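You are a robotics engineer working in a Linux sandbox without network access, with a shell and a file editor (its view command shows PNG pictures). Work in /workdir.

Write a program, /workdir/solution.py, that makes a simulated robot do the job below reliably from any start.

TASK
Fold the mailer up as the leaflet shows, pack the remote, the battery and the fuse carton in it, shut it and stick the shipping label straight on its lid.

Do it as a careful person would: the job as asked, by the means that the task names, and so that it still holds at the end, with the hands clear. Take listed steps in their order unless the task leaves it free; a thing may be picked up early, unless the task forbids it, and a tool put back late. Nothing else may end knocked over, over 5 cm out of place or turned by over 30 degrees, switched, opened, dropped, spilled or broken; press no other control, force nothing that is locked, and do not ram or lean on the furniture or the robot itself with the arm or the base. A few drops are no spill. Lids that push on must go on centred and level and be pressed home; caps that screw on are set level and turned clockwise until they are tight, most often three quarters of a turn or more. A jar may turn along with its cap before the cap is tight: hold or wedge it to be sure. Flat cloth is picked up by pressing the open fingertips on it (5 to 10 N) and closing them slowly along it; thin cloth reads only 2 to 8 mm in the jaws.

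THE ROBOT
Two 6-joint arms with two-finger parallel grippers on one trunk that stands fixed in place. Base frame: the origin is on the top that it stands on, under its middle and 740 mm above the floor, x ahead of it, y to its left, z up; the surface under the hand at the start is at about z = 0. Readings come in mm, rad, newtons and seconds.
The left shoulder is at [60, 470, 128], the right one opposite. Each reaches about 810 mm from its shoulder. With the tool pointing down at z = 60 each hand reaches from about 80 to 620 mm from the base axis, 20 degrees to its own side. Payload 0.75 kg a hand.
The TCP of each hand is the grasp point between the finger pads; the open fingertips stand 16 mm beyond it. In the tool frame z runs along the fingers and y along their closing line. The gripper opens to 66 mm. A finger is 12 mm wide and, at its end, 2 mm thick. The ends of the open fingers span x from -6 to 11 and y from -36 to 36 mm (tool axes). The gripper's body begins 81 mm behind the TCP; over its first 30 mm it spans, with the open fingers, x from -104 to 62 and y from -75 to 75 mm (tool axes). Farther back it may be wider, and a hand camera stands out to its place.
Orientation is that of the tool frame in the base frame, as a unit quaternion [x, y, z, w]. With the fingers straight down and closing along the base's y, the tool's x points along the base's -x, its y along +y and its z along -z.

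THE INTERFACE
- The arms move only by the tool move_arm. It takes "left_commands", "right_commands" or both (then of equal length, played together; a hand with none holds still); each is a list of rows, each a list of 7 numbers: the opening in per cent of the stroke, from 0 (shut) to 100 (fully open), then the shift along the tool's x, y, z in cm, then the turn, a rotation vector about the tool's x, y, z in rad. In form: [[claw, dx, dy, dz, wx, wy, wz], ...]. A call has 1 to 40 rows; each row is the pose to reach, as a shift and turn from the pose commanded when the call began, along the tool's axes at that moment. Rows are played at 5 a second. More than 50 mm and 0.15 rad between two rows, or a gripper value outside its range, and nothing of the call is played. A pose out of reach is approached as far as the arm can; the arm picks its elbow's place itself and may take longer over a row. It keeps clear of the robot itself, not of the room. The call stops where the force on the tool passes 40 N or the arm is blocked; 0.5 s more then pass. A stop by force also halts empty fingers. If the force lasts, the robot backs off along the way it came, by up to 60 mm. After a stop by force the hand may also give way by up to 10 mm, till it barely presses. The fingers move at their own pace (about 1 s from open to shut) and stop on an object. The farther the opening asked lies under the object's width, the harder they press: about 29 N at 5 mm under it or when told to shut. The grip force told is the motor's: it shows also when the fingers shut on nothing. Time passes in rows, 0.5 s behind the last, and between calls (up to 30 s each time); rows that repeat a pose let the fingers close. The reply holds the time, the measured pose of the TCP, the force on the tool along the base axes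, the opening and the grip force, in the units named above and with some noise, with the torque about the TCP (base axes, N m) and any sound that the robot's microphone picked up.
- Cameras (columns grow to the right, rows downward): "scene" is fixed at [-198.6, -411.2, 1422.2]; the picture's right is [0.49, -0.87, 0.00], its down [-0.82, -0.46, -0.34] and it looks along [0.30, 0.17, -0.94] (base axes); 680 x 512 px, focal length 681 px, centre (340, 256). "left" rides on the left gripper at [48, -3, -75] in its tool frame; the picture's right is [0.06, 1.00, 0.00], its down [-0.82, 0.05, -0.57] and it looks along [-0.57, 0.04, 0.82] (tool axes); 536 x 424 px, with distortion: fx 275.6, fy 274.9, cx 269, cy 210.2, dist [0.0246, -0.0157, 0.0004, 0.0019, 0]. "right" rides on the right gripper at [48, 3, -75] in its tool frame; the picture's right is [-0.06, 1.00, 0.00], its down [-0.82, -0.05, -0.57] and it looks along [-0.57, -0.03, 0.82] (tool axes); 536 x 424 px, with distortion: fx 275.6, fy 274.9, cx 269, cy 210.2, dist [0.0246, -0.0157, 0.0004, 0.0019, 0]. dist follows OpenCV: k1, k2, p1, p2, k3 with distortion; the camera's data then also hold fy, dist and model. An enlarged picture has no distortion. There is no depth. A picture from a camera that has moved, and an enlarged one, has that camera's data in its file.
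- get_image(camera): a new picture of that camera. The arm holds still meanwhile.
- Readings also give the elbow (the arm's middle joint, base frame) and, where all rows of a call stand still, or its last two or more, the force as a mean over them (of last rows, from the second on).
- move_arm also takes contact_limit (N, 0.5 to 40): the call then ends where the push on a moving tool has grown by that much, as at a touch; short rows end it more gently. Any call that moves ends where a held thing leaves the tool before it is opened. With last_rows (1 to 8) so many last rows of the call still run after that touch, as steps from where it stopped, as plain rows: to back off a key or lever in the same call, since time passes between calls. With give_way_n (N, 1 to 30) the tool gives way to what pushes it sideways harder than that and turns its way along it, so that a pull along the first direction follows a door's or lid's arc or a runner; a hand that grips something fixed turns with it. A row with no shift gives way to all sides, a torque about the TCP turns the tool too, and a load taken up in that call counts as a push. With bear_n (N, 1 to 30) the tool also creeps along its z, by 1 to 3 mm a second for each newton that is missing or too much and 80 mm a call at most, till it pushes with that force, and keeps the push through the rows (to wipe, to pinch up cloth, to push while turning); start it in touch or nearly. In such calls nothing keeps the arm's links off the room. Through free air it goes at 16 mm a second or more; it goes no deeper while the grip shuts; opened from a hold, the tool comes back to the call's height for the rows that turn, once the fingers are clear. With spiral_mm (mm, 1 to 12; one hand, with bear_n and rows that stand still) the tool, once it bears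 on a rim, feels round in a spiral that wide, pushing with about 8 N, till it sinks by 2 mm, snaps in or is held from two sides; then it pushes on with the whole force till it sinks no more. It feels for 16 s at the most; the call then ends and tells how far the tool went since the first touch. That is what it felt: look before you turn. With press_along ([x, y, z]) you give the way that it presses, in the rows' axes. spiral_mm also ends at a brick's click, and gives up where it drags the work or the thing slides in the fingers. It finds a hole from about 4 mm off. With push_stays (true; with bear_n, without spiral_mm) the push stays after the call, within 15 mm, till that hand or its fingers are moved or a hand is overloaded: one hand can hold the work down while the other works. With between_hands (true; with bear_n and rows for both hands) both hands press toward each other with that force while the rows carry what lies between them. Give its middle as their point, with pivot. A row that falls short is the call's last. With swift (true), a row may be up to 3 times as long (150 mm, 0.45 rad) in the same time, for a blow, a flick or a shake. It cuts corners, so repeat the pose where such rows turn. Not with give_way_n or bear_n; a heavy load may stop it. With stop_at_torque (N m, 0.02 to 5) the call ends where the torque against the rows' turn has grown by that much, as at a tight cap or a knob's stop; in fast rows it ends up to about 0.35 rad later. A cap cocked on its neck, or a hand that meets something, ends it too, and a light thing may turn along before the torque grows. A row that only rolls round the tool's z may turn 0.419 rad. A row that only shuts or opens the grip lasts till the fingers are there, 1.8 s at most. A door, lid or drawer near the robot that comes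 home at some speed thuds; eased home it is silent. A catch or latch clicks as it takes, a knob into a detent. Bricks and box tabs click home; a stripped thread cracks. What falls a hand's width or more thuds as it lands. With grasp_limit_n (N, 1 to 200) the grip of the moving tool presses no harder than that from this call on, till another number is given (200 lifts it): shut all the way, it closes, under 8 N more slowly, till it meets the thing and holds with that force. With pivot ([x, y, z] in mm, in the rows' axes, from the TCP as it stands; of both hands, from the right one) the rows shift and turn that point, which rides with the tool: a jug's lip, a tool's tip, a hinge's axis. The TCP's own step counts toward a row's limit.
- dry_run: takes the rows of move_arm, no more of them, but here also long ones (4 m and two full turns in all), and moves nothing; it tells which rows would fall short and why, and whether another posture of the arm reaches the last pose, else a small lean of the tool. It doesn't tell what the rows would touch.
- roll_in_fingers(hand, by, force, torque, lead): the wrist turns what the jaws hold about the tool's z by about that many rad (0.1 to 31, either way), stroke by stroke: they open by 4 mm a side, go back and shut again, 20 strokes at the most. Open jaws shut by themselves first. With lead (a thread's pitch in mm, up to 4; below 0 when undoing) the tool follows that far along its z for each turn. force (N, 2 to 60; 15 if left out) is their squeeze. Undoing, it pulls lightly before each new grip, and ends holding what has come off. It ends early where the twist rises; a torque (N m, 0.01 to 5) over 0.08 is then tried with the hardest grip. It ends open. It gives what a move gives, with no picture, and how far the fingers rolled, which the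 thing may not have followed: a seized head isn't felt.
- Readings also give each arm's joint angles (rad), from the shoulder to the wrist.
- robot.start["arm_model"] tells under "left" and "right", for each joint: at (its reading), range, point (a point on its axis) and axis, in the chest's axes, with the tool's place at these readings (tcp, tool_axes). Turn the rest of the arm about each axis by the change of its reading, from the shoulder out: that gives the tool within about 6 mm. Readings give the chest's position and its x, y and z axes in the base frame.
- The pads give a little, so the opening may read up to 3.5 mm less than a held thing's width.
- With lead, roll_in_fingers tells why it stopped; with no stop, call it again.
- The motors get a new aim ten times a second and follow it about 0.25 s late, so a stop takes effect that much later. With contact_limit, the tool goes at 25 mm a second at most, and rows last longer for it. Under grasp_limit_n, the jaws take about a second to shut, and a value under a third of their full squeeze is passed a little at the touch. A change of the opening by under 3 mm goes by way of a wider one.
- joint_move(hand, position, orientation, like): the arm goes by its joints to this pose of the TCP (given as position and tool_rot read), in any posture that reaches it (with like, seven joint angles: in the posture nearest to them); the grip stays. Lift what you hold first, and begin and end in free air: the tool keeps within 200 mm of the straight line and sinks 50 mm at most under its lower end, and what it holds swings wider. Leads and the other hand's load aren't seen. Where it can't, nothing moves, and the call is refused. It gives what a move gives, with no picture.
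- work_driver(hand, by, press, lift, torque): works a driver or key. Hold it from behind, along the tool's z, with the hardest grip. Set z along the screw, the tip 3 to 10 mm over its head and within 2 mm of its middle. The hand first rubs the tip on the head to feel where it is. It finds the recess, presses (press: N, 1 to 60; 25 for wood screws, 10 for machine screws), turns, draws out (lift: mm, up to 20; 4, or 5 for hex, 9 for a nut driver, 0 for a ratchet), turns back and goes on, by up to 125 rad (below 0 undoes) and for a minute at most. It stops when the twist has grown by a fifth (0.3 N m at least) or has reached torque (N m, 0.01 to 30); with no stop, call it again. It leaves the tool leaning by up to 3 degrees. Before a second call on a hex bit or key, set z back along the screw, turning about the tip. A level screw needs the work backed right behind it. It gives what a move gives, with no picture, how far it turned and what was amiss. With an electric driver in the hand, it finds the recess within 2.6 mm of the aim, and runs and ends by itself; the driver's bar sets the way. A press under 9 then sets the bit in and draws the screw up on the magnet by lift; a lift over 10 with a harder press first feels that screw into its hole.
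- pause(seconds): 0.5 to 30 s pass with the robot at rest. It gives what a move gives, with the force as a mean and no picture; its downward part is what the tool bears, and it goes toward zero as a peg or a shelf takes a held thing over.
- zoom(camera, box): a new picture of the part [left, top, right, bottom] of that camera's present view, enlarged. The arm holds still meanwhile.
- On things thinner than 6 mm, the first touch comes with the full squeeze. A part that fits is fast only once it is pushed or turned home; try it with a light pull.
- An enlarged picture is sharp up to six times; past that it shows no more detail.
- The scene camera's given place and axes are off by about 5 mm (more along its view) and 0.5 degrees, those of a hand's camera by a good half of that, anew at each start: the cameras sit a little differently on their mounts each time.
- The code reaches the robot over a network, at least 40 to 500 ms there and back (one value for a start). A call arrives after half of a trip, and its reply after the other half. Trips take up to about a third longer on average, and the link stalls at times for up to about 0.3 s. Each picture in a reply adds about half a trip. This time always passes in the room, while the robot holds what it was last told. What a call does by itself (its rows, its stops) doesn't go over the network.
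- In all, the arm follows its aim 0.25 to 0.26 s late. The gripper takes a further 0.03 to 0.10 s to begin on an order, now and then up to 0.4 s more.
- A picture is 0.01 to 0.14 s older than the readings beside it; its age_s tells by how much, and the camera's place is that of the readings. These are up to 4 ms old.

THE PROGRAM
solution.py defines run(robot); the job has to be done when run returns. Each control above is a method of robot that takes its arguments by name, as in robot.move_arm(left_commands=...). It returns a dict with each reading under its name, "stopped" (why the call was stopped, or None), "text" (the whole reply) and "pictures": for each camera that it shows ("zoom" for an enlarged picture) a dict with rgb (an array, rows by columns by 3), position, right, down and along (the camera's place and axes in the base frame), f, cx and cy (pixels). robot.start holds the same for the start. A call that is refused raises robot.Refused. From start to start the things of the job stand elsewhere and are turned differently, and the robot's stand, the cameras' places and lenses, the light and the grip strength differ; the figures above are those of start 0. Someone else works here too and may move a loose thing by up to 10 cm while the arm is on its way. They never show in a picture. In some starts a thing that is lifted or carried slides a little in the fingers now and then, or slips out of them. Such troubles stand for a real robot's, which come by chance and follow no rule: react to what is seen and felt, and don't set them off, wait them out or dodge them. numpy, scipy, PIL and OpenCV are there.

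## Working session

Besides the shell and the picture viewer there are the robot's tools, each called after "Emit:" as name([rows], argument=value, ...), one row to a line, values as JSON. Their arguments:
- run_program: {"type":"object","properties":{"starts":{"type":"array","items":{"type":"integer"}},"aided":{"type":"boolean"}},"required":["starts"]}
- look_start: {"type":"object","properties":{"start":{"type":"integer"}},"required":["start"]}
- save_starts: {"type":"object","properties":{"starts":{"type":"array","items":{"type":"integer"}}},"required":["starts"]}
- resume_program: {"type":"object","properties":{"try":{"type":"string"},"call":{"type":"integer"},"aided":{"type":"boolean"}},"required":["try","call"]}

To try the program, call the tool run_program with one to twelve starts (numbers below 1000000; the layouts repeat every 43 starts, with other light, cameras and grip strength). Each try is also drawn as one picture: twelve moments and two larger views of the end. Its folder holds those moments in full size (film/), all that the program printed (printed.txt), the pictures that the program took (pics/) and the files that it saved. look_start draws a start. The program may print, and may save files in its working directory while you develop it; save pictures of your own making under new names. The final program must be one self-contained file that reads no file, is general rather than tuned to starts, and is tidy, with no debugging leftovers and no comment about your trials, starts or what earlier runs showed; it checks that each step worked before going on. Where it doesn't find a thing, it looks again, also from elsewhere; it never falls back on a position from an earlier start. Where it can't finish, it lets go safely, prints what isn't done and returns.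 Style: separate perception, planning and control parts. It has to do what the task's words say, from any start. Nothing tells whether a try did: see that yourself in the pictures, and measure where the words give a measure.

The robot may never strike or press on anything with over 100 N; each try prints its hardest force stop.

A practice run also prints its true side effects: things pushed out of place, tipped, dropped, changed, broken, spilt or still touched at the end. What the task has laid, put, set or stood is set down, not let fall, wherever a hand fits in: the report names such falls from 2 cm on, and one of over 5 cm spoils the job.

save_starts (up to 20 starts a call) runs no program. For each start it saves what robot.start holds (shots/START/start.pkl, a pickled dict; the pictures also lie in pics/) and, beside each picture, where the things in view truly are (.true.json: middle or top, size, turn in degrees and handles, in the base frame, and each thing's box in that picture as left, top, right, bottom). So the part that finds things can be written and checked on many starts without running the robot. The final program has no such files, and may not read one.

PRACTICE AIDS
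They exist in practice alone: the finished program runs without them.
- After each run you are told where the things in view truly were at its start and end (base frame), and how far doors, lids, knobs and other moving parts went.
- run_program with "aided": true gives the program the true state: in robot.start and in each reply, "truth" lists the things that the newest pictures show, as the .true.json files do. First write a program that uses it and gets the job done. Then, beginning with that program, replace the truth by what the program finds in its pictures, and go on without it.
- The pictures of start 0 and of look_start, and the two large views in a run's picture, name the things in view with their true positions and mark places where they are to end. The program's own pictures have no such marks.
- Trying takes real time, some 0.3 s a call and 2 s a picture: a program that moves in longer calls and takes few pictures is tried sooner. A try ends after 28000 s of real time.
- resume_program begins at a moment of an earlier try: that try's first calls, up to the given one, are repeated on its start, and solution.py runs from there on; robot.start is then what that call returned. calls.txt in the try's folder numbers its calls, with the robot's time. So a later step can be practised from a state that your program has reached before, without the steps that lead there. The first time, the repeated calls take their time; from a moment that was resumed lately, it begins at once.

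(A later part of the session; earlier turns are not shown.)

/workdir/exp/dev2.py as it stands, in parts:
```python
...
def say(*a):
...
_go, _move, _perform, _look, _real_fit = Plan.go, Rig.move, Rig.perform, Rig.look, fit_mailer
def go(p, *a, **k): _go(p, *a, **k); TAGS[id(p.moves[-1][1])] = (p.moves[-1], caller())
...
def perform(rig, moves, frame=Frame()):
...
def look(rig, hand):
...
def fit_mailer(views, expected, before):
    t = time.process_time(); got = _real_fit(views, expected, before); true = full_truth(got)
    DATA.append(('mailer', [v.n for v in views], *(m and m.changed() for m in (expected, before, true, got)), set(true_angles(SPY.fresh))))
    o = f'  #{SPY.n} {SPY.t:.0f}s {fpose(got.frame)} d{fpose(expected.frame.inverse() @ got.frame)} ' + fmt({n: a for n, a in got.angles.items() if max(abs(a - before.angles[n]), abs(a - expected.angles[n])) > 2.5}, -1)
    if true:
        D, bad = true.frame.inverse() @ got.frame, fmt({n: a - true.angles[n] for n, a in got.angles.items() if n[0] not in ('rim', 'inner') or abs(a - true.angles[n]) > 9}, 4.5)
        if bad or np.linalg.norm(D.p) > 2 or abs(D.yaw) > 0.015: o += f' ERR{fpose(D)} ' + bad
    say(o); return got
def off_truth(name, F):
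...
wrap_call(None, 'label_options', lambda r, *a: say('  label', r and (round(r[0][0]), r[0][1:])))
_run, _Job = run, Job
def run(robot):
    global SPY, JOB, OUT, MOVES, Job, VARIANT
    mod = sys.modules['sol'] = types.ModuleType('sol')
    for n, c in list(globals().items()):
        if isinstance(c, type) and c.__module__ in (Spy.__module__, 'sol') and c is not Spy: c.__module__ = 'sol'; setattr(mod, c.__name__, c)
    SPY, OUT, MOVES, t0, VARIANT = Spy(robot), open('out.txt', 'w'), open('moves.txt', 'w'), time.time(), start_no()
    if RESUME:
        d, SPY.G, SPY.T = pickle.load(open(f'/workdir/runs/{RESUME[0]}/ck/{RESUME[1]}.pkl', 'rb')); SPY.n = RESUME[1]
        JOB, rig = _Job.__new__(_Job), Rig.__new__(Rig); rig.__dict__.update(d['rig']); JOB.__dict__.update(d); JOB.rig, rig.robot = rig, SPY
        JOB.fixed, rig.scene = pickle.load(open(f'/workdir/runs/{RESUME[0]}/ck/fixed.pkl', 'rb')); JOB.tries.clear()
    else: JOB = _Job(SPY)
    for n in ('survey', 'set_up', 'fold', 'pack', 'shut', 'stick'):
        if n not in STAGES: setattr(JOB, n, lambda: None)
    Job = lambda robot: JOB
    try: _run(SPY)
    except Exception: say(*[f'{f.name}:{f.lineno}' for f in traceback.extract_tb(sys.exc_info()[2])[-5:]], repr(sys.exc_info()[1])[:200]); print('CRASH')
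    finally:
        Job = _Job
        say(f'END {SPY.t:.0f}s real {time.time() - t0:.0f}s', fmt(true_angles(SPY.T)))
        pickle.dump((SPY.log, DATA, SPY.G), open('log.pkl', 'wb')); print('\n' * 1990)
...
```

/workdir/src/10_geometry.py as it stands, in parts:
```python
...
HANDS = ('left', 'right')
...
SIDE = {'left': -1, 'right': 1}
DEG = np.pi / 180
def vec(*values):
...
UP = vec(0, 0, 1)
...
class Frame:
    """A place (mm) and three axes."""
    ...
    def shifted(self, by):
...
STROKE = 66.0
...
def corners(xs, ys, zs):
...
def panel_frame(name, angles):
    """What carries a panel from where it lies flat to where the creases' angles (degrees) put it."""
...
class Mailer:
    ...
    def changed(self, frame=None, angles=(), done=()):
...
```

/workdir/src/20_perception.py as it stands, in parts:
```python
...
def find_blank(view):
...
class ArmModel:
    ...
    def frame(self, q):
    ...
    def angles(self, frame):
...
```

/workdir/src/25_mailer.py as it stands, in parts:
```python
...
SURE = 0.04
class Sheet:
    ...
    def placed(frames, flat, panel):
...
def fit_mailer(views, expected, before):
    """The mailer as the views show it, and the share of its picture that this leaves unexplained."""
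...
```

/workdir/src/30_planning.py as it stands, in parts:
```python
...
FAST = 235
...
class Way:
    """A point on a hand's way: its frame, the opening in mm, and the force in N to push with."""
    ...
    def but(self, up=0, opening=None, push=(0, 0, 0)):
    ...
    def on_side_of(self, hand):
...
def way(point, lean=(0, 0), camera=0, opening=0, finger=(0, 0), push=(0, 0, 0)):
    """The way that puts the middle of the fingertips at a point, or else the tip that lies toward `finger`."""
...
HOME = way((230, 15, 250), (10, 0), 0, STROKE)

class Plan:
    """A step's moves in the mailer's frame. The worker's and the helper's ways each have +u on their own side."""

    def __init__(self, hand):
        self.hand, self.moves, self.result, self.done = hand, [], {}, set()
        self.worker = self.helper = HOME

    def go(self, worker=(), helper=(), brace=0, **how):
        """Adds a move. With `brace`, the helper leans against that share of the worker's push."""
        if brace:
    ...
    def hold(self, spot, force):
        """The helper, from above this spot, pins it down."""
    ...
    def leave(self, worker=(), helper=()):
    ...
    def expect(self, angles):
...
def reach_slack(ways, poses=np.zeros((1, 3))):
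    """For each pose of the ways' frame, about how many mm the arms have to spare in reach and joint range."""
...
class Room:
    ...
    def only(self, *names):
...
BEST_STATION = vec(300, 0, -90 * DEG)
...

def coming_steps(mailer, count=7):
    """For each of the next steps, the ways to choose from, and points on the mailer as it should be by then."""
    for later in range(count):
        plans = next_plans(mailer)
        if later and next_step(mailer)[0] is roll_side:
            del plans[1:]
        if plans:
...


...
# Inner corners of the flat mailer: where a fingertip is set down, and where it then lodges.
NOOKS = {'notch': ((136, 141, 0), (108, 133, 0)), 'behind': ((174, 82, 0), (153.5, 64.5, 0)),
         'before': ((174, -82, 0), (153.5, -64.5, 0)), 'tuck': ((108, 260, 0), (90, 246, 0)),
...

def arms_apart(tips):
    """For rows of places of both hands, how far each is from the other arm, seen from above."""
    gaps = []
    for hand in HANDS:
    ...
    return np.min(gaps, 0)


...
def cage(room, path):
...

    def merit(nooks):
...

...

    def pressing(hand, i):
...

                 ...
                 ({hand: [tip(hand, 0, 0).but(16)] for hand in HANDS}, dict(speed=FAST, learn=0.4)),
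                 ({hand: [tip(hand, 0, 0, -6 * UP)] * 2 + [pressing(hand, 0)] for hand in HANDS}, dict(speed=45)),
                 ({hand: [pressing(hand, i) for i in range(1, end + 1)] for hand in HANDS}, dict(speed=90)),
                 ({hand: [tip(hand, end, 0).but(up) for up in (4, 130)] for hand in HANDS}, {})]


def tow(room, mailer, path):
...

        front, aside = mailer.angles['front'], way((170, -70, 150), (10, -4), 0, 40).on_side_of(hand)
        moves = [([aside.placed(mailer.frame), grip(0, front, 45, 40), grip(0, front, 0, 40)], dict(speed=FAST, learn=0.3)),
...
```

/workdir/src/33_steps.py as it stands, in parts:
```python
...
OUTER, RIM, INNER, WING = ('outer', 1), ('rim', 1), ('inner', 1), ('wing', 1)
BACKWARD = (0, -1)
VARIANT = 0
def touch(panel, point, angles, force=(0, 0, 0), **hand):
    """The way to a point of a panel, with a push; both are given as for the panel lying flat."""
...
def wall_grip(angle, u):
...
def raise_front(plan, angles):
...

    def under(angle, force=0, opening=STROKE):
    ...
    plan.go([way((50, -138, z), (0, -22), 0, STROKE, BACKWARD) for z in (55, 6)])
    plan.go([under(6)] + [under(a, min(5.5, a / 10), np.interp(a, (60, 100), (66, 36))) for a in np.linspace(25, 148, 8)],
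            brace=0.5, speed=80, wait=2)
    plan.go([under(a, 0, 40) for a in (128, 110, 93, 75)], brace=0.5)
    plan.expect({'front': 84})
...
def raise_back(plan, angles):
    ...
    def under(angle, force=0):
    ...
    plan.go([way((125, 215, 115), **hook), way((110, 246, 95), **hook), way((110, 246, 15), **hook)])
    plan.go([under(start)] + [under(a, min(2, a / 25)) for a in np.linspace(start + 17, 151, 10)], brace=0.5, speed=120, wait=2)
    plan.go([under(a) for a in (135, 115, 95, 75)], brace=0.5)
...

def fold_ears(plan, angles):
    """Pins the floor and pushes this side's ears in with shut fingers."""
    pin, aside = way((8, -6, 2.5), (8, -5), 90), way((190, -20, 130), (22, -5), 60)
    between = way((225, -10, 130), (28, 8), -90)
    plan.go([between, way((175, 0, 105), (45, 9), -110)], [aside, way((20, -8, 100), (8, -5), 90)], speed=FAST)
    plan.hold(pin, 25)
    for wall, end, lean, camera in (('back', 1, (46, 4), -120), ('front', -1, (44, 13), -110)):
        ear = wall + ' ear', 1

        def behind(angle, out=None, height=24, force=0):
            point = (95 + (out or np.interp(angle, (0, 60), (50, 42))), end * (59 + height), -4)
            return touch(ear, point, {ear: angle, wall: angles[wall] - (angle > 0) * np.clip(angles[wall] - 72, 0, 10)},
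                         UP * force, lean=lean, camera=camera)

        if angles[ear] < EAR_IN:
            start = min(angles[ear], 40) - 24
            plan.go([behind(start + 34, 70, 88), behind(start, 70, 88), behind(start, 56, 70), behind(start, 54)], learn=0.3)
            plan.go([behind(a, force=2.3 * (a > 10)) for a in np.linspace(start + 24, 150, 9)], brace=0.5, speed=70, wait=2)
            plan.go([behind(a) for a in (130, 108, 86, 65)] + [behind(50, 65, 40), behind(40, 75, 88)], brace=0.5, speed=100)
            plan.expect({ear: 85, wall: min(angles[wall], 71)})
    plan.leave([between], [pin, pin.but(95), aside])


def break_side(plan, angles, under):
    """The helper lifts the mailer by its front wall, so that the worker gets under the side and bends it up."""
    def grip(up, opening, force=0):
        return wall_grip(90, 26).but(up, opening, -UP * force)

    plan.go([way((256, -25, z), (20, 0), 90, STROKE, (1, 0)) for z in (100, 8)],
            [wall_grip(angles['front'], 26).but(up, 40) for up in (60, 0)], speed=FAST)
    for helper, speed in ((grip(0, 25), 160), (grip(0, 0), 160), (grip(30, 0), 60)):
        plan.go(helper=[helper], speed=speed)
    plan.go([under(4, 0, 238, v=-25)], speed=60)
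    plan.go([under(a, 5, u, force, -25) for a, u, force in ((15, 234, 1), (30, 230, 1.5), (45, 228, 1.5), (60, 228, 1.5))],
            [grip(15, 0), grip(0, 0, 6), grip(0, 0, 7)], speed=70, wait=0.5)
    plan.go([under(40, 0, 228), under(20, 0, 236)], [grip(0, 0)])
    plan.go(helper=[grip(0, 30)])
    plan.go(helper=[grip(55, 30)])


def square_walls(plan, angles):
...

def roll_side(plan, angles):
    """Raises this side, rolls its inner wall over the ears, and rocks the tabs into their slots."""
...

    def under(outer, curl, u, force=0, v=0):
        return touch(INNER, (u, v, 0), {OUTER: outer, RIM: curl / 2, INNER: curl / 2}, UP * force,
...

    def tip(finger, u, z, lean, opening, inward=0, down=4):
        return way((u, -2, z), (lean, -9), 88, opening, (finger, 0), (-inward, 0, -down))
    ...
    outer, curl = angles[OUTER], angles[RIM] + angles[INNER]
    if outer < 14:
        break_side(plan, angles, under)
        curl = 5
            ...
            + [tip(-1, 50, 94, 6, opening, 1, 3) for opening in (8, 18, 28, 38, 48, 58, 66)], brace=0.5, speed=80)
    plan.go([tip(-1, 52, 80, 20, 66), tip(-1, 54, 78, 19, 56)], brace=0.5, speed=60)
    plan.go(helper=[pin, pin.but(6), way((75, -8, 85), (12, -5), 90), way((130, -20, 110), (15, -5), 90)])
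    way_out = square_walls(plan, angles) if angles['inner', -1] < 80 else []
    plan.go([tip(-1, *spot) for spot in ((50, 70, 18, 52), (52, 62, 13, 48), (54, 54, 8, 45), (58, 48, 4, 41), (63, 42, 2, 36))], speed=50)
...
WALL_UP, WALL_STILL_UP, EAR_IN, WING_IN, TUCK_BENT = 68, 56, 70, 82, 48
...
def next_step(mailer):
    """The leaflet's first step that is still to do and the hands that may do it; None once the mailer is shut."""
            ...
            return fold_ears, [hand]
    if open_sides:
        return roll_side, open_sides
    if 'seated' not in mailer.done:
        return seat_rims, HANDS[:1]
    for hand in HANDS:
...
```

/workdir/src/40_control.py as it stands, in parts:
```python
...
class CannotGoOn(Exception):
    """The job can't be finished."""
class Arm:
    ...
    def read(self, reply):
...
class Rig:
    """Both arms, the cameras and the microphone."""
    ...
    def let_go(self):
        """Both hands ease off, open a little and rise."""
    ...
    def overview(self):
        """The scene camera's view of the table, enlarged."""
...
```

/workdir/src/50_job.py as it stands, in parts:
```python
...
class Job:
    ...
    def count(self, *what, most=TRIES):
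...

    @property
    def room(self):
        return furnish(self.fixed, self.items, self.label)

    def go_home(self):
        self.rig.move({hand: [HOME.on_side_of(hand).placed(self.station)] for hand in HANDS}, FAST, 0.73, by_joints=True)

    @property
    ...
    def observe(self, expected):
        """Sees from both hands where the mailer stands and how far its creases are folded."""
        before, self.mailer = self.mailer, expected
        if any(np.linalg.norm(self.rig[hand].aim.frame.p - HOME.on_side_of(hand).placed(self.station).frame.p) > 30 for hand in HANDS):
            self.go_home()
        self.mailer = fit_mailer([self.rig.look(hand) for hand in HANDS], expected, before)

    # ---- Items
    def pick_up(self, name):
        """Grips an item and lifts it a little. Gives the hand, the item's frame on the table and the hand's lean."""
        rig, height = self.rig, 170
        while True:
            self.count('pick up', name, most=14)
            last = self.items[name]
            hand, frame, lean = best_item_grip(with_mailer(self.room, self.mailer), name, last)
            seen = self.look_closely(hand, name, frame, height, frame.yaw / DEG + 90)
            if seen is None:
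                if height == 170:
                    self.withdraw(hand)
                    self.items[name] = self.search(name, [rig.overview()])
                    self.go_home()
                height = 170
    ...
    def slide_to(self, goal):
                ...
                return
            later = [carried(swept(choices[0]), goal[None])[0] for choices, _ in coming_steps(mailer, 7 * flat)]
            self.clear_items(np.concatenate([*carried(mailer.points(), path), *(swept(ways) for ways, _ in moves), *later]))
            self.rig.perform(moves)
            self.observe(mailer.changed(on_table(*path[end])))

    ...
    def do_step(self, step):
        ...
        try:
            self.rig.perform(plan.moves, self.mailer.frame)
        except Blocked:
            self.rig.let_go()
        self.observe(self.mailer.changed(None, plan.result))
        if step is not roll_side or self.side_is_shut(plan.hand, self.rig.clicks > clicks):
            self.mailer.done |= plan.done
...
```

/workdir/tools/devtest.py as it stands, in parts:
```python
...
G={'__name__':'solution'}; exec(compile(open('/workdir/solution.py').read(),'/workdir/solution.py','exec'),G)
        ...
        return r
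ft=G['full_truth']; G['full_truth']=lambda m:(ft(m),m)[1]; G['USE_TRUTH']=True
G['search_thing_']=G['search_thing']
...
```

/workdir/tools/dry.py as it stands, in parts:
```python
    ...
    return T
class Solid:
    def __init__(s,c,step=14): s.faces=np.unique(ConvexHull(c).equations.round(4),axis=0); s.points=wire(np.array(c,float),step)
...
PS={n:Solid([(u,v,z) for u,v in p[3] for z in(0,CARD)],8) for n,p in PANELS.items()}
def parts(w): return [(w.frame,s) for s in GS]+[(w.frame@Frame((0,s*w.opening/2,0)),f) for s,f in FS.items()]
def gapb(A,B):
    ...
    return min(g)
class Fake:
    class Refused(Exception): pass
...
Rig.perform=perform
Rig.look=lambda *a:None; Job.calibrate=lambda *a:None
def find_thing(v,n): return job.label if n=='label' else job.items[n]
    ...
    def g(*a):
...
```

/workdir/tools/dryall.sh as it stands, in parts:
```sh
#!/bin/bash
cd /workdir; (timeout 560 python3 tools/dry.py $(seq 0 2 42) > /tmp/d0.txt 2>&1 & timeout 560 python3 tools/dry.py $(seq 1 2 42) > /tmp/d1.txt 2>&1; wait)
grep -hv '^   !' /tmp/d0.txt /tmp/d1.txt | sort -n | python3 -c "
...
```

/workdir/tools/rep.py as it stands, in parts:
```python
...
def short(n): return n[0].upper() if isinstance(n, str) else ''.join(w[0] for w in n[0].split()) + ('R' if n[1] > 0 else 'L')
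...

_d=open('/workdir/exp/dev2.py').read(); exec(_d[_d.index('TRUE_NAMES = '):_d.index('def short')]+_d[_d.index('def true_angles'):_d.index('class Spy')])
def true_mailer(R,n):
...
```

```bash
cd /workdir && cat > tools/ed.py <<'E'
def edit(path,*pairs):
    path='/workdir/'+path; s=open(path).read()
    for p in pairs:
        if len(p)==2:
            assert s.count(p[0])==1,(s.count(p[0]),p[0][:80]); s=s.replace(*p)
        else:
            a=s.index(p[0]); b=s.index(p[1],a) if p[1] else len(s); s=s[:a]+p[2]+s[b:]
    open(path,'w').write(s)
E
cd tools && python3 - <<'E'
from ed import edit
edit('src/33_steps.py',
("""    plan.go([under(6)] + [under(a, min(5.5, a / 10), np.interp(a, (60, 100), (66, 36))) for a in np.linspace(25, 148, 8)],
            brace=0.5, speed=80, wait=2)
""","""    plan.go([under(6)] + [under(a, min(5.5, a / 10), np.interp(a, (60, 100), (66, 36))) for a in np.linspace(25, 140, 7)]
            + [under((148, 155)[VARIANT % 2], (5.5, 12)[VARIANT % 2], 34)], brace=0.5, speed=80, wait=(5, 10)[VARIANT // 2 % 2])
"""),
("np.linspace(start + 17, 151, 10)], brace=0.5, speed=120, wait=2)","np.linspace(start + 17, 151, 10)], brace=0.5, speed=120, wait=(5, 10)[VARIANT // 2 % 2])"),
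("def fold_ears","def roll_side",'''def fold_ears(plan, angles):
    """Pins the floor and pushes this side's ears in with shut fingers."""
    pin, aside = way((8, -6, 2.5), (8, -5), 90), way((190, -20, 130), (22, -5), 60)
    between = way((225, -10, 130), (28, 8), 80)
    plan.go([between, way((175, 0, 105), (44, 8), 90)], [aside, way((20, -8, 100), (8, -5), 90)], speed=FAST)
    plan.hold(pin, 25)
    for wall, end, leans in (('back', 1, ((44, 32, 20), (6, 0, -12))), ('front', -1, ((44, 33, 27), (10, 7, 6)))):
        ear = wall + ' ear', 1

        def behind(angle, out=None, height=24, force=0):
            point = (95 + (out or np.interp(angle, (0, 60), (50, 42))), end * (59 + height), -4)
            return touch(ear, point, {ear: angle, wall: angles[wall] - (angle > 0) * np.clip(angles[wall] - 70, 0, 12)},
                         UP * force, lean=[np.interp(angle, (0, 60, 150), some) for some in leans], camera=90)

        if angles[ear] < EAR_IN:
            start = min(angles[ear], 40) - 30
            plan.go([behind(start + 40, 70, 88), behind(start, 70, 88), behind(start, 56, 70), behind(start, 54)], learn=0.3)
            plan.go([behind(a, force=2.3 * (a > 10)) for a in np.linspace(start + 30, 140, 9)], brace=0.5, speed=70, wait=3)
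            plan.go([behind(a) for a in (125, 106, 86, 65)] + [behind(50, 65, 40), behind(40, 75, 88)], brace=0.5, speed=100)
            plan.expect({ear: 85, wall: min(angles[wall], 70)})
    plan.leave([between], [pin, pin.but(95), aside])


def under_side(outer, curl, u, force=0, v=0):
    return touch(INNER, (u, v, 0), {OUTER: outer, RIM: curl / 2, INNER: curl / 2}, UP * force,
                 lean=(22, -8 * min(1, outer / 45)), camera=90, opening=STROKE, finger=(1, 0))


def break_side(plan, angles):
    """The helper lifts the mailer by its front wall, so that the worker gets under the side and bends it up."""
    def grip(up, opening, force=0):
        return wall_grip(88, 26).but(up, opening, -UP * force)

    found = wall_grip(angles['front'], 26)
    plan.go([way((256, -25, z), (20, 0), 90, STROKE, (1, 0)) for z in (130, 70, 8)],
            [BESIDE, found.but(50, 40), found.but(0, 40)], speed=FAST)
    for helper, speed in ((grip(0, 25), 160), (grip(0, 0), 160), (grip(30, 0), 60)):
        plan.go(helper=[helper], speed=speed)
    plan.go([under_side(4, 0, 238, v=-25)], speed=60)
    plan.go([under_side(a, 5, u, force, -25) for a, u, force in ((15, 234, 1), (30, 230, 1.5), (45, 228, 1.5), (60, 228, 1.5))],
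            [grip(15, 0), grip(0, 0, 6), grip(0, 0, 7)], speed=70, wait=0.5)
    plan.go([under_side(40, 0, 228), under_side(16, 0, 234), under_side(14, 0, 262)], [grip(0, 0)])
    plan.go(helper=[grip(0, 30)])
    plan.expect({OUTER: 24, 'front': 84})
    plan.leave([plan.worker.but(60)], [grip(50, 30), BESIDE])


def square_walls(plan):
    """The helper brings front and back wall upright, so that their ears fit under the rim. Gives its way out."""
    def nudge(angle, out=58):
        return touch('front', (65, -59 - out, 0), {'front': angle}, lean=(15, 0), camera=10, opening=50, finger=BACKWARD)

    def prop(angle, out=156, u=106):
        return touch(WING, (u, 59 + out, 0), {'back': angle}, lean=(22, 10), camera=-20, opening=STROKE, finger=(0.34, 0.94))

    plan.go(helper=[nudge(75, 100), nudge(66), nudge(92)], speed=100)
    plan.go(helper=[nudge(78), nudge(80, 100), prop(100, 215, 175), prop(58, 215, 165), prop(56, 175, 135), prop(58)])
    plan.go(helper=[prop(75), prop(88)], speed=60)
    return [prop(78), prop(76, 175, 135), prop(76, 215, 165), prop(76, 215, 245)]


'''),
("""    def under(outer, curl, u, force=0, v=0):""","    def tip(finger",""),
("""    if outer < 14:
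        break_side""","    plan.go([tip(-1, 52, 80, 20, 66)",'''    if curl > 62:
        rise = [touch(OUTER, (163, -2, -7), {OUTER: a}, lean=np.interp(a, (40, 80), (34, 20)) * vec(1, 0), camera=88,
                      opening=STROKE, finger=(1, 0)) for a in np.linspace(outer - 5, 78, 4)]
        entry = [Way(rise[0].frame.shifted(by), STROKE) for by in ((45, 0, 95), (25, 0, 35), (0, 0, 0))]
    else:
        entry = [under_side(outer - 10, curl - 6, u) for u in (262, 234)]
        entry.insert(0, entry[0].but(max(130 - entry[0].frame.p[2], 0)))
        rise = [under_side(a, curl + 5, u, 1.4) for a, u in ((30, 230), (45, 226), (60, 222), (75, 220)) if a > outer]
        # At the end the inner finger takes over from the outer one, which then straddles the outer wall.
        rise += over[int(max(curl, 0) / 20):] + [tip(1, 52, 80, 22, 20, 1), tip(1, 52, 80, 20, 8, 1), tip(-1, 46, 84, 10, 8, 1)]
        rise += [tip(-1, 50, 94, 6, opening, 1, 3) for opening in (8, 18, 28, 38, 48, 58, 66)]
    plan.go(entry[:2], [way((190, -20, 130), (22, -5), 70), pin.but(98)], speed=FAST)
    plan.hold(pin, 25)
    plan.go(entry[2:] + rise, brace=0.5, speed=85)
'''),
("square_walls(plan, angles) if angles['inner', -1] < 80 else []","square_walls(plan) if min(angles['front'], angles['back']) < 85 else []"),
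("""    if open_sides:
        return roll_side, open_sides
""","""    if open_sides:
        raised = [hand for hand in open_sides if angles['outer', SIDE[hand]] >= 14]
        return (roll_side, raised) if raised else (break_side, open_sides)
"""))
edit('src/30_planning.py',
("\n\nclass Plan:","BESIDE = way((170, -70, 150), (10, -4), 0, 40)\n\n\nclass Plan:"),
("way((170, -70, 150), (10, -4), 0, 40).on_side_of","BESIDE.on_side_of"),
("def coming_steps(mailer, count=7)","def coming_steps(mailer, count=9)"),
("next_step(mailer)[0] is roll_side","next_step(mailer)[0] is break_side"),
("NOOKS = {","\n\ndef arms_apart","""NOOKS = {'behind': ((174, 82, 0), (153.5, 64.5, 0)), 'before': ((174, -82, 0), (153.5, -64.5, 0)),
         'tuck': ((108, 260, 0), (90, 246, 0)), 'thumb': ((0, -146, 0), (0, -123, 0))}
NOOK_PAIRS = [('behind', 'before'), ('tuck', 'before'), ('behind', 'thumb'), ('tuck', 'thumb')]
"""),
("""[tip(hand, 0, 0, -6 * UP)] * 2 + [pressing(hand, 0)] for hand in HANDS}, dict(speed=45)),""",
"""[tip(hand, 0, 0).but(up, push=-force * UP) for up, force in ((7, 0), (3, 0), (1, 0), (0, 3), (0, 6))]
                  + [pressing(hand, 0)] for hand in HANDS}, dict(speed=45)),"""),
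("[tip(hand, end, 0).but(up) for up in (4, 130)]","[tip(hand, end, 1).but(up) for up in (0, 3, 8, 130)]"))
edit('src/50_job.py',
("""        before, self.mailer = self.mailer, expected
""","    # ---- Items","""        before, self.mailer = self.mailer, expected
        for _ in range(3):
            if self.from_home > 30:
                self.go_home()
            self.mailer, doubt = fit_mailer([self.rig.look(hand) for hand in HANDS], expected.changed(self.mailer.frame), before)
            if doubt < SURE and self.from_home < 45:
                return
            if doubt > SURE and before.angles['front'] < WALL_STILL_UP:
                self.mailer = before = before.changed(find_blank(self.rig.overview()))
        if doubt > 4 * SURE:
            raise CannotGoOn('the mailer is not to be made out')

    def attempt(self, moves, frame=Frame()):
        try:
            self.rig.perform(moves, frame)
        except Blocked:
            self.rig.let_go()

"""),
("""    @property
    def station""","""    @property
    def from_home(self):
        station = self.station
        return max(np.linalg.norm(self.rig[hand].aim.frame.p - HOME.on_side_of(hand).placed(station).frame.p) for hand in HANDS)

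    @property
    def station"""),
("7 * flat","9 * flat"),("            self.rig.perform(moves)\n","            self.attempt(moves)\n"),
("""        try:
            self.rig.perform(plan.moves, self.mailer.frame)
        except Blocked:
            self.rig.let_go()
""","        self.attempt(plan.moves, self.mailer.frame)\n"))
edit('exp/dev2.py',("got = _real_fit(","got, doubt = _real_fit("),("    say(o); return got","    say(o + f' doubt{doubt:.2f}' * int(doubt > 0.025)); return got, doubt"),
("    Job = lambda robot: JOB\n","    Job = lambda robot: JOB\n    _Job.count = limited(_Job.count)\n"),
("_run, _Job = run, Job\n","""_run, _Job = run, Job
def limited(count): return lambda j, *w, most=None: count(j, *w, most=min(most or MOST, 3 * MOST + 2))
MOST = 2
"""))
edit('tools/dry.py',("Rig.look=lambda *a:None;","fit_mailer=lambda v,e,b:(e,0); Rig.look=lambda *a:None;"))
edit('tools/devtest.py',("ft=G['full_truth']; G['full_truth']=lambda m:(ft(m),m)[1]; G['USE_TRUTH']=True","G['_real_fit']=lambda v,e,b:(e,0)"))
E
python3 dry.py -v 22 | cut -c1-220; cat dryall.sh; cat drysum.py
```

```text
   ! raise_front: plan.go([under(6)] + [under(a, min(5.5, a / 10), n ->  HANDS 4
   ! raise_back: plan.go([grip(0, 0)]) ->  l:front -1
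   ! raise_back: plan.go([grip(a, 0) for a in (10, 20, 32, 45)], sp ->  l:front -2
   ! raise_back: plan.go([grip(10, 0).but(), grip(0, 0)], speed=60) ->  l:front -3
   ! fold_ears: plan.go([between, way((175, 0, 105), (44, 8), 90)] ->  lq5 -3.11..3.05 ljump 6.16
   ! fold_ears: plan.go([behind(a, force=2.3 * (a > 10)) for a in  ->  HANDS 4 l:lid -3 l:('wing', -1) -7
   ! fold_ears: plan.go([behind(a) for a in (125, 106, 86, 65)] +  ->  HANDS 13 l:lid 2 l:('wing', -1) -7
   ! fold_ears: plan.go([behind(a, force=2.3 * (a > 10)) for a in  ->  HANDS 12
   ! fold_ears: plan.leave([between], [pin, pin.but(95), aside]) ->  lq5 -3.12..3.02 ljump 6.14
   ! fold_ears: plan.go([behind(start + 40, 70, 88), behind(start, ->  r:('wing', 1) -1
   ! fold_ears: plan.go([behind(a, force=2.3 * (a > 10)) for a in  ->  HANDS 4 r:('wing', 1) 3
   ! fold_ears: plan.go([behind(a) for a in (125, 106, 86, 65)] +  ->  HANDS 13
   ! fold_ears: plan.go([behind(a, force=2.3 * (a > 10)) for a in  ->  HANDS 12
   ! break_side: plan.go(helper=[helper], speed=speed) ->  l:front -3
   ! break_side: plan.go(helper=[grip(0, 30)]) ->  l:front -3
   ! roll_side: plan.go(entry[2:] + rise, brace=0.5, speed=85) ->  HANDS 11
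   ! square_walls: plan.go(helper=[nudge(75, 100), nudge(66), nudge(9 ->  l:front -3
   ! square_walls: plan.go(helper=[prop(75), prop(88)], speed=60) ->  l:('wing', -1) -3
   ! roll_side: plan.go([tip(-1, *spot) for spot in ((50, 70, 18,  ->  r:('front ear', 1) -1
   ! roll_side: plan.go([tip(-1, *spot) for spot in ((69, 38, 2, 3 ->  r:('front ear', 1) -1
   ! roll_side: plan.go([tip(0, 95, 35, 4, 0)]) ->  r:('front ear', 1) -3
   ! roll_side: plan.go([tip(0, 95, 35, 4, 0, down=force) for forc ->  r:('front ear', 1) -3
   ! roll_side: plan.go([tip(0, 95, 35, -12, 0, down=24)], turn=0. ->  r:('front ear', 1) -5
   ! roll_side: plan.go([tip(0, 95, 35, -8, 16, down=0)]) ->  r:('front ear', 1) 0
   ! break_side: plan.go(helper=[helper], speed=speed) ->  r:front -4
   ! break_side: plan.go(helper=[helper], speed=speed) ->  r:front -2
   ! break_side: plan.go([under_side(a, 5, u, force, -25) for a, u, ->  r:front -4
   ! break_side: plan.go([under_side(40, 0, 228), under_side(16, 0, ->  r:front -4
   ! roll_side: plan.hold(pin, 25) ->  r:('inner', 1) 2
   ! roll_side: plan.go(entry[2:] + rise, brace=0.5, speed=85) ->  HANDS 11 r:('inner', 1) 2
   ! roll_side: plan.go([tip(-1, 52, 80, 20, 66), tip(-1, 54, 78,  ->  r:('inner', 1) 2
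   ! roll_side: plan.go(helper=[pin, pin.but(6), way((75, -8, 85), ->  r:('rim', 1) 2 r:('inner', 1) 2
   ! square_walls: plan.go(helper=[nudge(75, 100), nudge(66), nudge(9 ->  r:front -3
   ! square_walls: plan.go(helper=[nudge(78), nudge(80, 100), prop(10 ->  r:lid 3 r:tuck -1 r:('wing', 1) -1
   ! square_walls: plan.go(helper=[prop(75), prop(88)], speed=60) ->  r:lid -4 r:tuck -3 r:('wing', 1) -4
   ! roll_side: plan.go([tip(-1, *spot) for spot in ((50, 70, 18,  ->  l:('front ear', -1) -1
   ! roll_side: plan.go([tip(-1, *spot) for spot in ((69, 38, 2, 3 ->  l:('front ear', -1) -1
   ! roll_side: plan.go([tip(0, 95, 35, 4, 0)]) ->  l:('back ear', -1) 3 l:('front ear', -1) -3
   ! roll_side: plan.go([tip(0, 95, 35, 4, 0, down=force) for forc ->  l:('back ear', -1) 3 l:('front ear', -1) -3
   ! roll_side: plan.go([tip(0, 95, 35, -12, 0, down=24)], turn=0. ->  l:('back ear', -1) 2 l:('front ear', -1) -5
   ! roll_side: plan.go([tip(0, 95, 35, -8, 16, down=0)]) ->  l:('front ear', -1) 0
   ! seat_rims: plan.go(ways, ways, **how) ->  l:('outer', -1) 0 l:('rim', -1) -0 l:('inner', -1) 1 r:('outer', 1) 0 r:('rim', 1) -0 r:('inner', 1) 1
   ! seat_rims: plan.go(ways, ways, **how) ->  l:('outer', -1) 0 l:('rim', -1) -0 l:('inner', -1) 1 r:('outer', 1) 0 r:('rim', 1) -0 r:('inner', 1) 1
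   ! seat_rims: plan.leave([spot.but(1), spot.but(30)], [spot.but( ->  l:('outer', -1) 1 l:('rim', -1) -0 l:('inner', -1) 2 r:('outer', 1) 1 r:('rim', 1) -0 r:('inner', 1) 2
   ! fold_wing: plan.go([behind(a, 48 * np.sin(a * DEG) + 5 + (160 ->  l:lid 2
   ! fold_wing: plan.go([behind(a, 48 * np.sin(a * DEG) + 5 + (160 ->  r:lid 2
   ! pack: rig.move({hand: [w.but(opening=put.opening +  ->  l:('wing', -1) 2
   ! pack: rig.move({hand: [put.but(opening=put.opening  ->  l:('rim', 1) 3 l:('inner', 1) 2
   ! pack: rig.move({hand: [w.but(opening=put.opening +  ->  l:('wing', 1) 0
   ! crease_lid: plan.hold(RIM_PIN, 26) ->  r:('outer', 1) 1 r:('rim', 1) -1 r:('inner', 1) 2
   ! crease_lid: plan.go([on_tuck(rise, bent, np.interp(rise, (0, 9 ->  r:('outer', 1) 1 r:('rim', 1) -1 r:('inner', 1) 2
   ! crease_lid: plan.go([on_tuck(rise, max(tuck, bent), 48, (32, - ->  r:('outer', 1) 1 r:('rim', 1) -1 r:('inner', 1) 2
   ! crease_lid: plan.go([on_tuck(rise, tuck, 48, (32, -5)) for ris ->  r:('outer', 1) 1 r:('rim', 1) -1 r:('inner', 1) 2
   ! crease_lid: plan.go([on_edge(50, 20, 0, 25), on_edge(34, 28, 8 ->  r:('outer', 1) 1 r:('rim', 1) -1 r:('inner', 1) 2
   ! crease_lid: plan.go([on_edge(*stage) for stage in ((34, 34, 8) ->  r:('outer', 1) 1 r:('rim', 1) -1 r:('inner', 1) 2
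   ! crease_lid: plan.go([on_edge(52, 90, -8, 1), on_edge(47, 66, - ->  r:('outer', 1) 1 r:('rim', 1) -1 r:('inner', 1) 2
   ! crease_lid: plan.leave([way((130, -115, 160), (25, -8))], [RIM ->  r:('outer', 1) 1 r:('rim', 1) -1 r:('inner', 1) 2
   ! tuck_in: plan.hold(RIM_PIN, 26) ->  l:('outer', -1) 1 l:('rim', -1) -1 l:('inner', -1) 2
   ! tuck_in: plan.go([on_tuck(rise, tuck, 46, (32, np.interp(tu ->  l:('outer', -1) 1 l:('rim', -1) -1 l:('inner', -1) 2
   ! tuck_in: plan.go([on_tuck(23, 85, 42, (32, -22), 0, 88), wa ->  l:('outer', -1) 1 l:('rim', -1) -1 l:('inner', -1) 2
   ! tuck_in: plan.leave([way((120, -95, 170), (15, -10))], [RIM ->  l:('outer', -1) 1 l:('rim', -1) -1 l:('inner', -1) 2
   ! press_lid: plan.hold(RIM_PIN, 20) ->  l:('outer', -1) 1 l:('rim', -1) -1 l:('inner', -1) 2
   ! press_lid: plan.leave([on_lid(0), on_lid(0).but(50)], [RIM_PI ->  l:('outer', -1) 1 l:('rim', -1) -1 l:('inner', -1) 2
   ! swing: self.move({hand: ways}, FAST, 0.73, learn, by ->  rq5 -3.07..-1.14
   ! stick_label: plan.hold(pin, 14) ->  l:lid -1
   ! stick_label: plan.go([wipe(*spot) for spot in strokes], speed=6 ->  r:lid -1
   ! stick_label: plan.leave([wipe(-23, -35, 40)], [pin, pin.but(30) ->  l:lid -1
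22 STATION[300  75 -83][3.2s] path72[0.0s] cage11/11[0.4s] PARK rem[536 316][0.9s] slide raise_fro(r22) raise_bac(l14) STATION[ 315   75 -125][1.2s] path98[0.1s] slide fold_ears(l-5) STATION[ 345  165 -104][1.3s] path123
#!/bin/bash
cd /workdir; (timeout 560 python3 tools/dry.py $(seq 0 2 42) > /tmp/d0.txt 2>&1 & timeout 560 python3 tools/dry.py $(seq 1 2 42) > /tmp/d1.txt 2>&1; wait)
grep -hv '^   !' /tmp/d0.txt /tmp/d1.txt | sort -n | python3 -c "
import sys,re
for l in sys.stdin:
    if not l[0].isdigit(): print(l.rstrip()); continue
    print(l.split()[0],*re.findall(r'path-\d+|cage\S+|\w+\([lr]-\d+\)|FAIL.*',l),'tows',l.count('slide')-l.count('cage'),'park',l.count('PARK'),re.sub(r\"[' ]|ight|eft\",'',(re.findall(r'LABEL.*?\d\)(?= )',l)+[''])[0][5:]),end=' | ')
"
import re,sys,collections
C=collections.defaultdict(list)
for f in sys.argv[1:]:
    cur=[]
    for l in open(f):
        if l.startswith('   !'): cur.append(l)
        else:
            n=l.split()[0]
            for w in cur:
                where,what=w[5:].rsplit('->',1)
                for k,v in re.findall(r"(HANDS|[lr]q\d|[lr]jump|[lr]:\([^)]*\)|[lr]:\w+) (\S+)",what):
                    C[(where[:48].strip(),re.sub(r"^[lr]:?|, -?1|[(')]",'',k))].append((n,v))
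            cur=[]
for k,v in sorted(C.items(),key=lambda kv:-len(kv[1])):
    v=[x for x in v if x[0] not in '1 5 16 18 24 26 37 39 40'.split()] if 'all' not in __import__('os').environ else v
    if v: print(len(v),k[0],'|',k[1],' '.join(f'{a}:{b}' for a,b in v[:3]))
```

```bash
cd /workdir/tools && cat > solid.py <<'E'
from rep import *
_d=open('/workdir/tools/dry.py').read(); exec(_d[_d.index('class Solid'):_d.index('class Fake')])
TYP=BEST_STATION+corners((-40,30),(-80,80),np.array((-10,10))*DEG)
def pgap(w,A,n): return gapb(parts(w),[(panel_frame(n,A),PS[n])])
def slack(ws): return reach_slack({'right':ws},TYP).min()
E
cat > /tmp/ear.py <<'E'
import sys; sys.path.insert(0,'/workdir/tools')
from solid import *
wall,end=[('back',1),('front',-1)][int(sys.argv[1])]; ear=wall+' ear',1
pin=way((45,-5-10*end,2.5),(10,-5),90).on_side_of('left'); res=[]
for lu,lv,cam in product((18,26,34,44),(-10,0,10,20),(-120,-90,-60,-30,0,30,60,90)):
    ws=[];g=[];pen=[];hg=[]
    for a,W in((-30,80),(0,82),(45,82),(90,80),(115,68),(140,66)):
        A={'front':75,'back':78,('wing',1):10,wall:W,ear:a}
        if end<0: A['back ear',1]=82
        ws.append((touch(ear,(95+np.interp(a,(-30,0,60),(54,50,42)),end*83,-4),A,lean=(lu,lv),camera=cam),A,a))
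    s=slack([w for w,_,_ in ws])
    if s<0: continue
    for w,A,a in ws:
        g.append(min((pgap(w,A,n),short(n)) for n in('front','back','lid',('wing',1),(('back' if end<0 else 'front')+' ear',1))))
        if g[-1][0]<0: break
        pen.append(pgap(w,A,ear))
    else: res.append((round(min(pen[3:])),lu,lv,cam,'slack',round(s),'gap',round(min(g)[0]),min(g)[1],'hands',round(gapb(parts(w),parts(pin))),np.round(pen).astype(int).tolist()))
print(wall)
for r in sorted(res,reverse=True)[:14]: print(*r)
E
(python3 /tmp/ear.py 0 > /tmp/o1.txt & python3 /tmp/ear.py 1 > /tmp/o2.txt; wait); cat /tmp/o1.txt /tmp/o2.txt
```

```text
back
front
1 44 20 -120 slack 28 gap 3 wR hands 49 [-2, -3, -1, 2, 1, 1]
1 44 10 -120 slack 13 gap 12 beR hands 50 [-2, -2, 0, 1, 1, 1]
1 34 20 60 slack 15 gap 7 beR hands 34 [-3, -4, -5, 1, 1, 1]
0 44 10 30 slack 11 gap 8 wR hands 48 [-3, -3, -2, 0, 1, 1]
0 44 10 0 slack 11 gap 9 wR hands 51 [-2, -2, -3, 0, 1, 2]
0 44 10 -30 slack 12 gap 8 wR hands 49 [-2, -2, -1, 0, 2, 2]
0 34 10 60 slack 5 gap 10 beR hands 38 [-4, -4, -2, 1, 0, 1]
0 34 10 30 slack 15 gap 4 wR hands 45 [-2, -3, -4, 0, 0, 1]
0 34 10 0 slack 16 gap 1 wR hands 47 [-2, -2, -3, 0, 0, 1]
0 34 10 -30 slack 16 gap 10 beR hands 45 [-4, -5, -3, 0, 1, 3]
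0 34 10 -120 slack 15 gap 5 wR hands 38 [-4, -4, -2, 1, 0, 1]
0 26 0 0 slack 17 gap 17 wR hands 42 [-2, -3, -4, 0, 0, 1]
0 26 0 -120 slack 17 gap 7 wR hands 32 [-5, -5, -4, 0, 0, 0]
-1 26 20 60 slack 43 gap 3 wR hands 20 [-1, -1, -5, -1, 0, 1]
```

```bash
cat > /tmp/ear.py <<'E'
import sys; sys.path.insert(0,'/workdir/tools')
from solid import *
ear='back ear',1
pin=way((45,-15,2.5),(10,-5),90).on_side_of('left')
for cam in map(int,sys.argv[1:]):
  for a,W in((-30,76),(0,84),(45,84),(90,82),(115,72),(140,68)):
    res=[]
    for lu,lv in product((12,20,28,36,44),(-22,-14,-6,2,10)):
        A={'front':75,('wing',1):12,'back':W,ear:a}
        w=touch(ear,(95+np.interp(a,(-30,0,60),(54,50,42)),83,-4),A,lean=(lu,lv),camera=cam)
        s=slack([w])
        if s<0: continue
        g=min(pgap(w,A,n) for n in('front','back','lid',('wing',1))); p=pgap(w,A,ear)
        if p>(-5 if a<60 else -1.5): res.append((round(min(g,16)),round(s),lu,lv,round(p)))
    print(cam,a,*[f'({lu},{lv})g{g}s{s}p{p}' for g,s,lu,lv,p in sorted(res,reverse=True)[:5]])
E
(python3 /tmp/ear.py 0 30 > /tmp/o1.txt & python3 /tmp/ear.py 60 90 > /tmp/o2.txt; wait); cat /tmp/o1.txt /tmp/o2.txt
```

```text
0 -30 (44,10)g12s58p-2 (44,2)g9s37p-2 (44,-6)g8s13p-2 (36,10)g1s52p-3 (36,2)g-3s40p-2
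0 0 (44,10)g16s57p-2 (44,2)g16s31p-3 (44,-6)g15s6p-2 (36,10)g7s60p-3 (36,2)g5s34p-3
0 45 (44,2)g8s20p0 (28,-14)g7s1p-3 (44,10)g6s47p0 (36,-6)g4s2p-3 (28,-6)g0s26p-4
0 90 (20,-22)g4s12p-1 (44,2)g-1s14p0 (36,2)g-4s26p0 (20,-14)g-6s34p-1 (36,-6)g-6s6p0
0 115 (12,-22)g16s42p-1 (20,-22)g15s18p0 (12,-14)g10s62p-1 (20,-14)g9s39p0 (28,-14)g4s9p0
0 140 (12,-14)g16s64p0 (12,-22)g16s45p0 (20,-22)g16s20p1 (28,-22)g15s1p1 (20,-14)g8s40p1
30 -30 (44,-6)g13s7p-2 (44,10)g12s59p-2 (44,2)g9s37p-2 (36,-6)g2s12p-4 (36,10)g1s54p-2
30 0 (44,2)g16s31p-2 (44,-6)g16s6p-2 (44,10)g15s56p-1 (36,-6)g9s7p-4 (36,10)g7s59p-2
30 45 (44,2)g12s20p-1 (44,10)g9s46p0 (36,2)g4s26p-1 (12,-22)g0s30p-4 (36,-6)g0s2p-2
30 90 (28,-14)g0s3p-1 (28,-6)g-5s22p-1 (44,10)g-7s40p0 (36,-6)g-9s6p0 (36,2)g-10s25p0
30 115 (12,-22)g16s42p-1 (20,-14)g16s39p0 (20,-22)g16s17p0 (28,-14)g16s9p1 (20,-6)g9s51p-1
30 140 (12,-14)g16s64p2 (28,-22)g16s1p3 (20,-22)g15s19p2 (28,-14)g15s10p2 (12,-22)g13s44p2
60 -30 (36,2)g9s1p-3 (36,10)g8s15p-4 (28,-6)g1s22p-4 (20,-6)g-3s46p-5 (28,2)g-3s33p-5
60 0 (36,10)g13s12p-3 (28,2)g2s31p-4 (28,10)g0s39p-2 (12,-22)g-6s28p-4 (20,10)g-9s52p-4
60 45 (20,-14)g8s28p-3 (12,-22)g7s29p-5 (28,-6)g-3s25p-4 (12,-6)g-4s67p-4 (36,10)g-5s13p-1
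60 90 (28,-14)g8s3p0 (28,-6)g4s22p-1 (36,2)g-1s11p1 (28,2)g-4s46p0 (28,10)g-10s53p0
60 115 (12,-14)g16s61p1 (12,-22)g16s41p2 (20,-14)g16s38p2 (20,-22)g16s16p2 (28,-14)g12s8p2
60 140 (12,-14)g16s63p2 (12,-22)g16s44p2 (20,-14)g16s39p2 (20,-22)g16s18p2 (28,-22)g16s0p2
90 -30 (44,-6)g2s2p-2 (12,-22)g-8s25p-3 (12,-14)g-13s13p-5
90 0 (44,-6)g7s6p-1 (12,-22)g-5s28p-5 (12,10)g-8s4p-5 (12,-14)g-9s15p-5 (12,-6)g-11s8p-5
90 45
90 90 (20,-22)g13s11p0 (20,-14)g4s4p0
90 115 (12,-22)g16s41p1 (20,-22)g16s16p1 (12,-14)g15s56p-1 (20,-14)g13s15p1 (20,-6)g4s9p1
90 140 (12,-14)g16s60p0 (12,-22)g16s43p1 (20,-14)g16s21p0 (20,-22)g16s18p1 (12,-6)g10s44p0
```

```bash
cat > /tmp/ear.py <<'E'
import sys; sys.path.insert(0,'/workdir/tools')
from solid import *
ear='back ear',1; rng=np.random.default_rng(int(sys.argv[1]))
K=(35,70,100)
def ev(x,show=False,floor=-99):
    o=[]
    for a,W in((70,80),(55,82),(85,80),(100,76),(45,82),(62,82),(78,80),(35,82),(0,82),(-30,76),(120,70),(140,68)):
        lu,lv,cam=[np.interp(a,K,r) for r in x]
        A={'front':75,('wing',1):12,'back':W,ear:a}
        w=touch(ear,(95+np.interp(a,(-30,0,100),(54,49,44)),83,-4),A,lean=(lu,lv),camera=cam)
        s=slack([w]); g=min(pgap(w,A,n) for n in('back','lid',('wing',1))); p=pgap(w,A,ear)
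        o.append(min(s/1.3,g,(p+(6 if a<80 else 2.5))*5))
        if show: print(a,round(s),round(g),round(p),end=' | ')
        if o[-1]<floor: return -99
    return min(o)
x=np.array([(44,28,16),(6,-3,-17),(30,55,62.)]); b=ev(x); t=time.time()
while time.time()-t<100:
    y=(x+rng.normal(size=(3,3))*np.array([[2],[2],[5]])*(rng.random((3,3))<.4)).round(); v=ev(y,floor=b)
    if v>b: x,b=y,v
print(x,b); ev(x,True); print()
E
(python3 /tmp/ear.py 0 > /tmp/o1.txt & python3 /tmp/ear.py 1 > /tmp/o2.txt; wait); cat /tmp/o1.txt /tmp/o2.txt
```

```text
[[ 45.  10.  26.]
 [  9. -32. -16.]
 [-20. 104.  59.]] 8.300986148089521
70 16 26 -3 | 55 11 9 -4 | 85 11 21 -1 | 100 12 10 1 | 45 14 8 -2 | 62 13 10 -4 | 78 13 23 -4 | 35 46 13 1 | 0 54 19 -2 | -30 60 23 -2 | 120 15 20 3 | 140 15 18 2 | 
[[  56.   13.   25.]
 [  20.  -29.  -14.]
 [-127.   90.   76.]] 9.38240775440963
70 12 25 -4 | 55 13 10 -3 | 85 16 17 -1 | 100 14 13 2 | 45 34 12 1 | 62 15 9 -4 | 78 14 21 -3 | 35 65 28 0 | 0 53 27 -1 | -30 36 29 0 | 120 20 18 2 | 140 21 14 1 | 
```

```bash
cat > /tmp/ear.py <<'E'
import sys; sys.path.insert(0,'/workdir/tools')
from solid import *
wall,end='back',1; ear=wall+' ear',1
pin=way((40,22,2.5),(10,10),90).on_side_of('left'); res=[]
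for lu,lv,cam in product((22,27,32,38,44),(-10,-5,0,5,10),map(int,sys.argv[1:])):
    ws=[];g=[];pen=[]
    for a in(60,45,75,90,30,0,-30,115,140):
        A={'front':75,('wing',1):12,wall:68,ear:a}
        ws.append((touch(ear,(95+np.interp(a,(-30,0,100),(54,49,44)),end*83,-4),A,lean=(lu,lv),camera=cam),A,a))
    s=slack([w for w,_,_ in ws])
    if s<0: continue
    for w,A,a in ws:
        g.append(min((pgap(w,A,n),short(n)) for n in('back','lid',('wing',1))))
        if g[-1][0]<0: break
        pen.append(pgap(w,A,ear))
    else: res.append((round(min(g)[0]),min(g)[1],lu,lv,cam,'slack',round(s),'hands',round(gapb(parts(w),parts(pin))),np.round(pen).astype(int).tolist()))
for r in sorted(res,reverse=True)[:6]: print(*r)
E
(python3 /tmp/ear.py -40 -20 0 > /tmp/o1.txt & python3 /tmp/ear.py 20 40 60 80 > /tmp/o2.txt; wait); cat /tmp/o1.txt /tmp/o2.txt
```

```text
1 wR 38 -5 -40 slack 4 hands 43 [-1, -2, 0, 0, -3, -2, -2, 0, 0]
5 wR 38 -5 40 slack 3 hands 43 [-1, -2, -1, 0, -2, -3, -3, 2, 2]
4 wR 32 -10 20 slack 6 hands 39 [-3, -4, -1, 0, -4, -4, -2, 1, 2]
```

```bash
cat > /tmp/ear.py <<'E'
import sys; sys.path.insert(0,'/workdir/tools')
from solid import *
wall,end='back',1; ear=wall+' ear',1
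N='rail body cam dummy f f'.split()
for lu,lv,cam,W,h in ((27,-5,60,64,24),(27,-8,40,64,24),(30,-8,20,64,24),(24,-12,75,64,24),(20,-15,85,64,24),(20,-15,85,68,24),(30,-8,20,64,14),(20,-15,85,68,14)):
    o=[];ws=[]
    for a in(-30,0,30,45,60,75,90,115,140):
        A={'front':75,('wing',1):10,wall:W,ear:a}
        w=touch(ear,(95+np.interp(a,(-30,0,100),(54,49,44)),59+h,-4),A,lean=(lu,lv),camera=cam); ws.append(w)
        g=min((gapb([p],[(panel_frame(n,A),PS[n])]),N[i][0]+short(n)[0]) for n in('lid',('wing',1)) for i,p in enumerate(parts(w)))
        o.append(f'{g[1]}{g[0]:.0f}/{pgap(w,A,ear):.0f}')
    print(lu,lv,cam,W,h,'s',round(slack(ws)),*o)
E
python3 /tmp/ear.py
```

```text
27 -5 60 64 24 s 25 rw-11/-3 rw-2/-4 rw19/-3 fw22/-3 cw22/-3 cw16/-1 cw12/1 cw15/3 cw10/1
27 -8 40 64 24 s 26 rw-5/-3 rw-5/-3 rw4/-3 rw12/-2 rw23/-3 rw23/-3 rw25/-1 cw19/1 cw9/2
30 -8 20 64 24 s 18 dw5/-3 rw6/-3 rw7/-4 rw11/-3 rw11/-3 rw12/-1 rw13/-1 rw12/1 rw12/2
24 -12 75 64 24 s -9 rw-2/-3 fw18/-3 cw17/-4 cw15/-3 cw19/-2 cw23/-1 cw25/1 cw25/2 cw18/1
20 -15 85 64 24 s -18 bw5/-1 cw8/-2 cw13/-4 cw21/-4 cw25/-3 cw28/-1 cw29/1 cw27/2 cw20/1
20 -15 85 68 24 s -17 rw0/-2 cw9/-2 cw8/-4 cw16/-4 cw20/-4 cw23/-1 cw24/1 cw22/2 cw16/1
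30 -8 20 64 14 s 13 dw6/-3 rw7/-4 rw7/-3 rw10/-3 rw13/-2 rw10/-1 rw12/-1 rw14/1 rw13/2
20 -15 85 68 14 s -20 rw2/-2 cw12/-2 cw9/-4 cw16/-5 cw21/-4 cw25/-1 cw27/1 cw24/2 cw16/1
```

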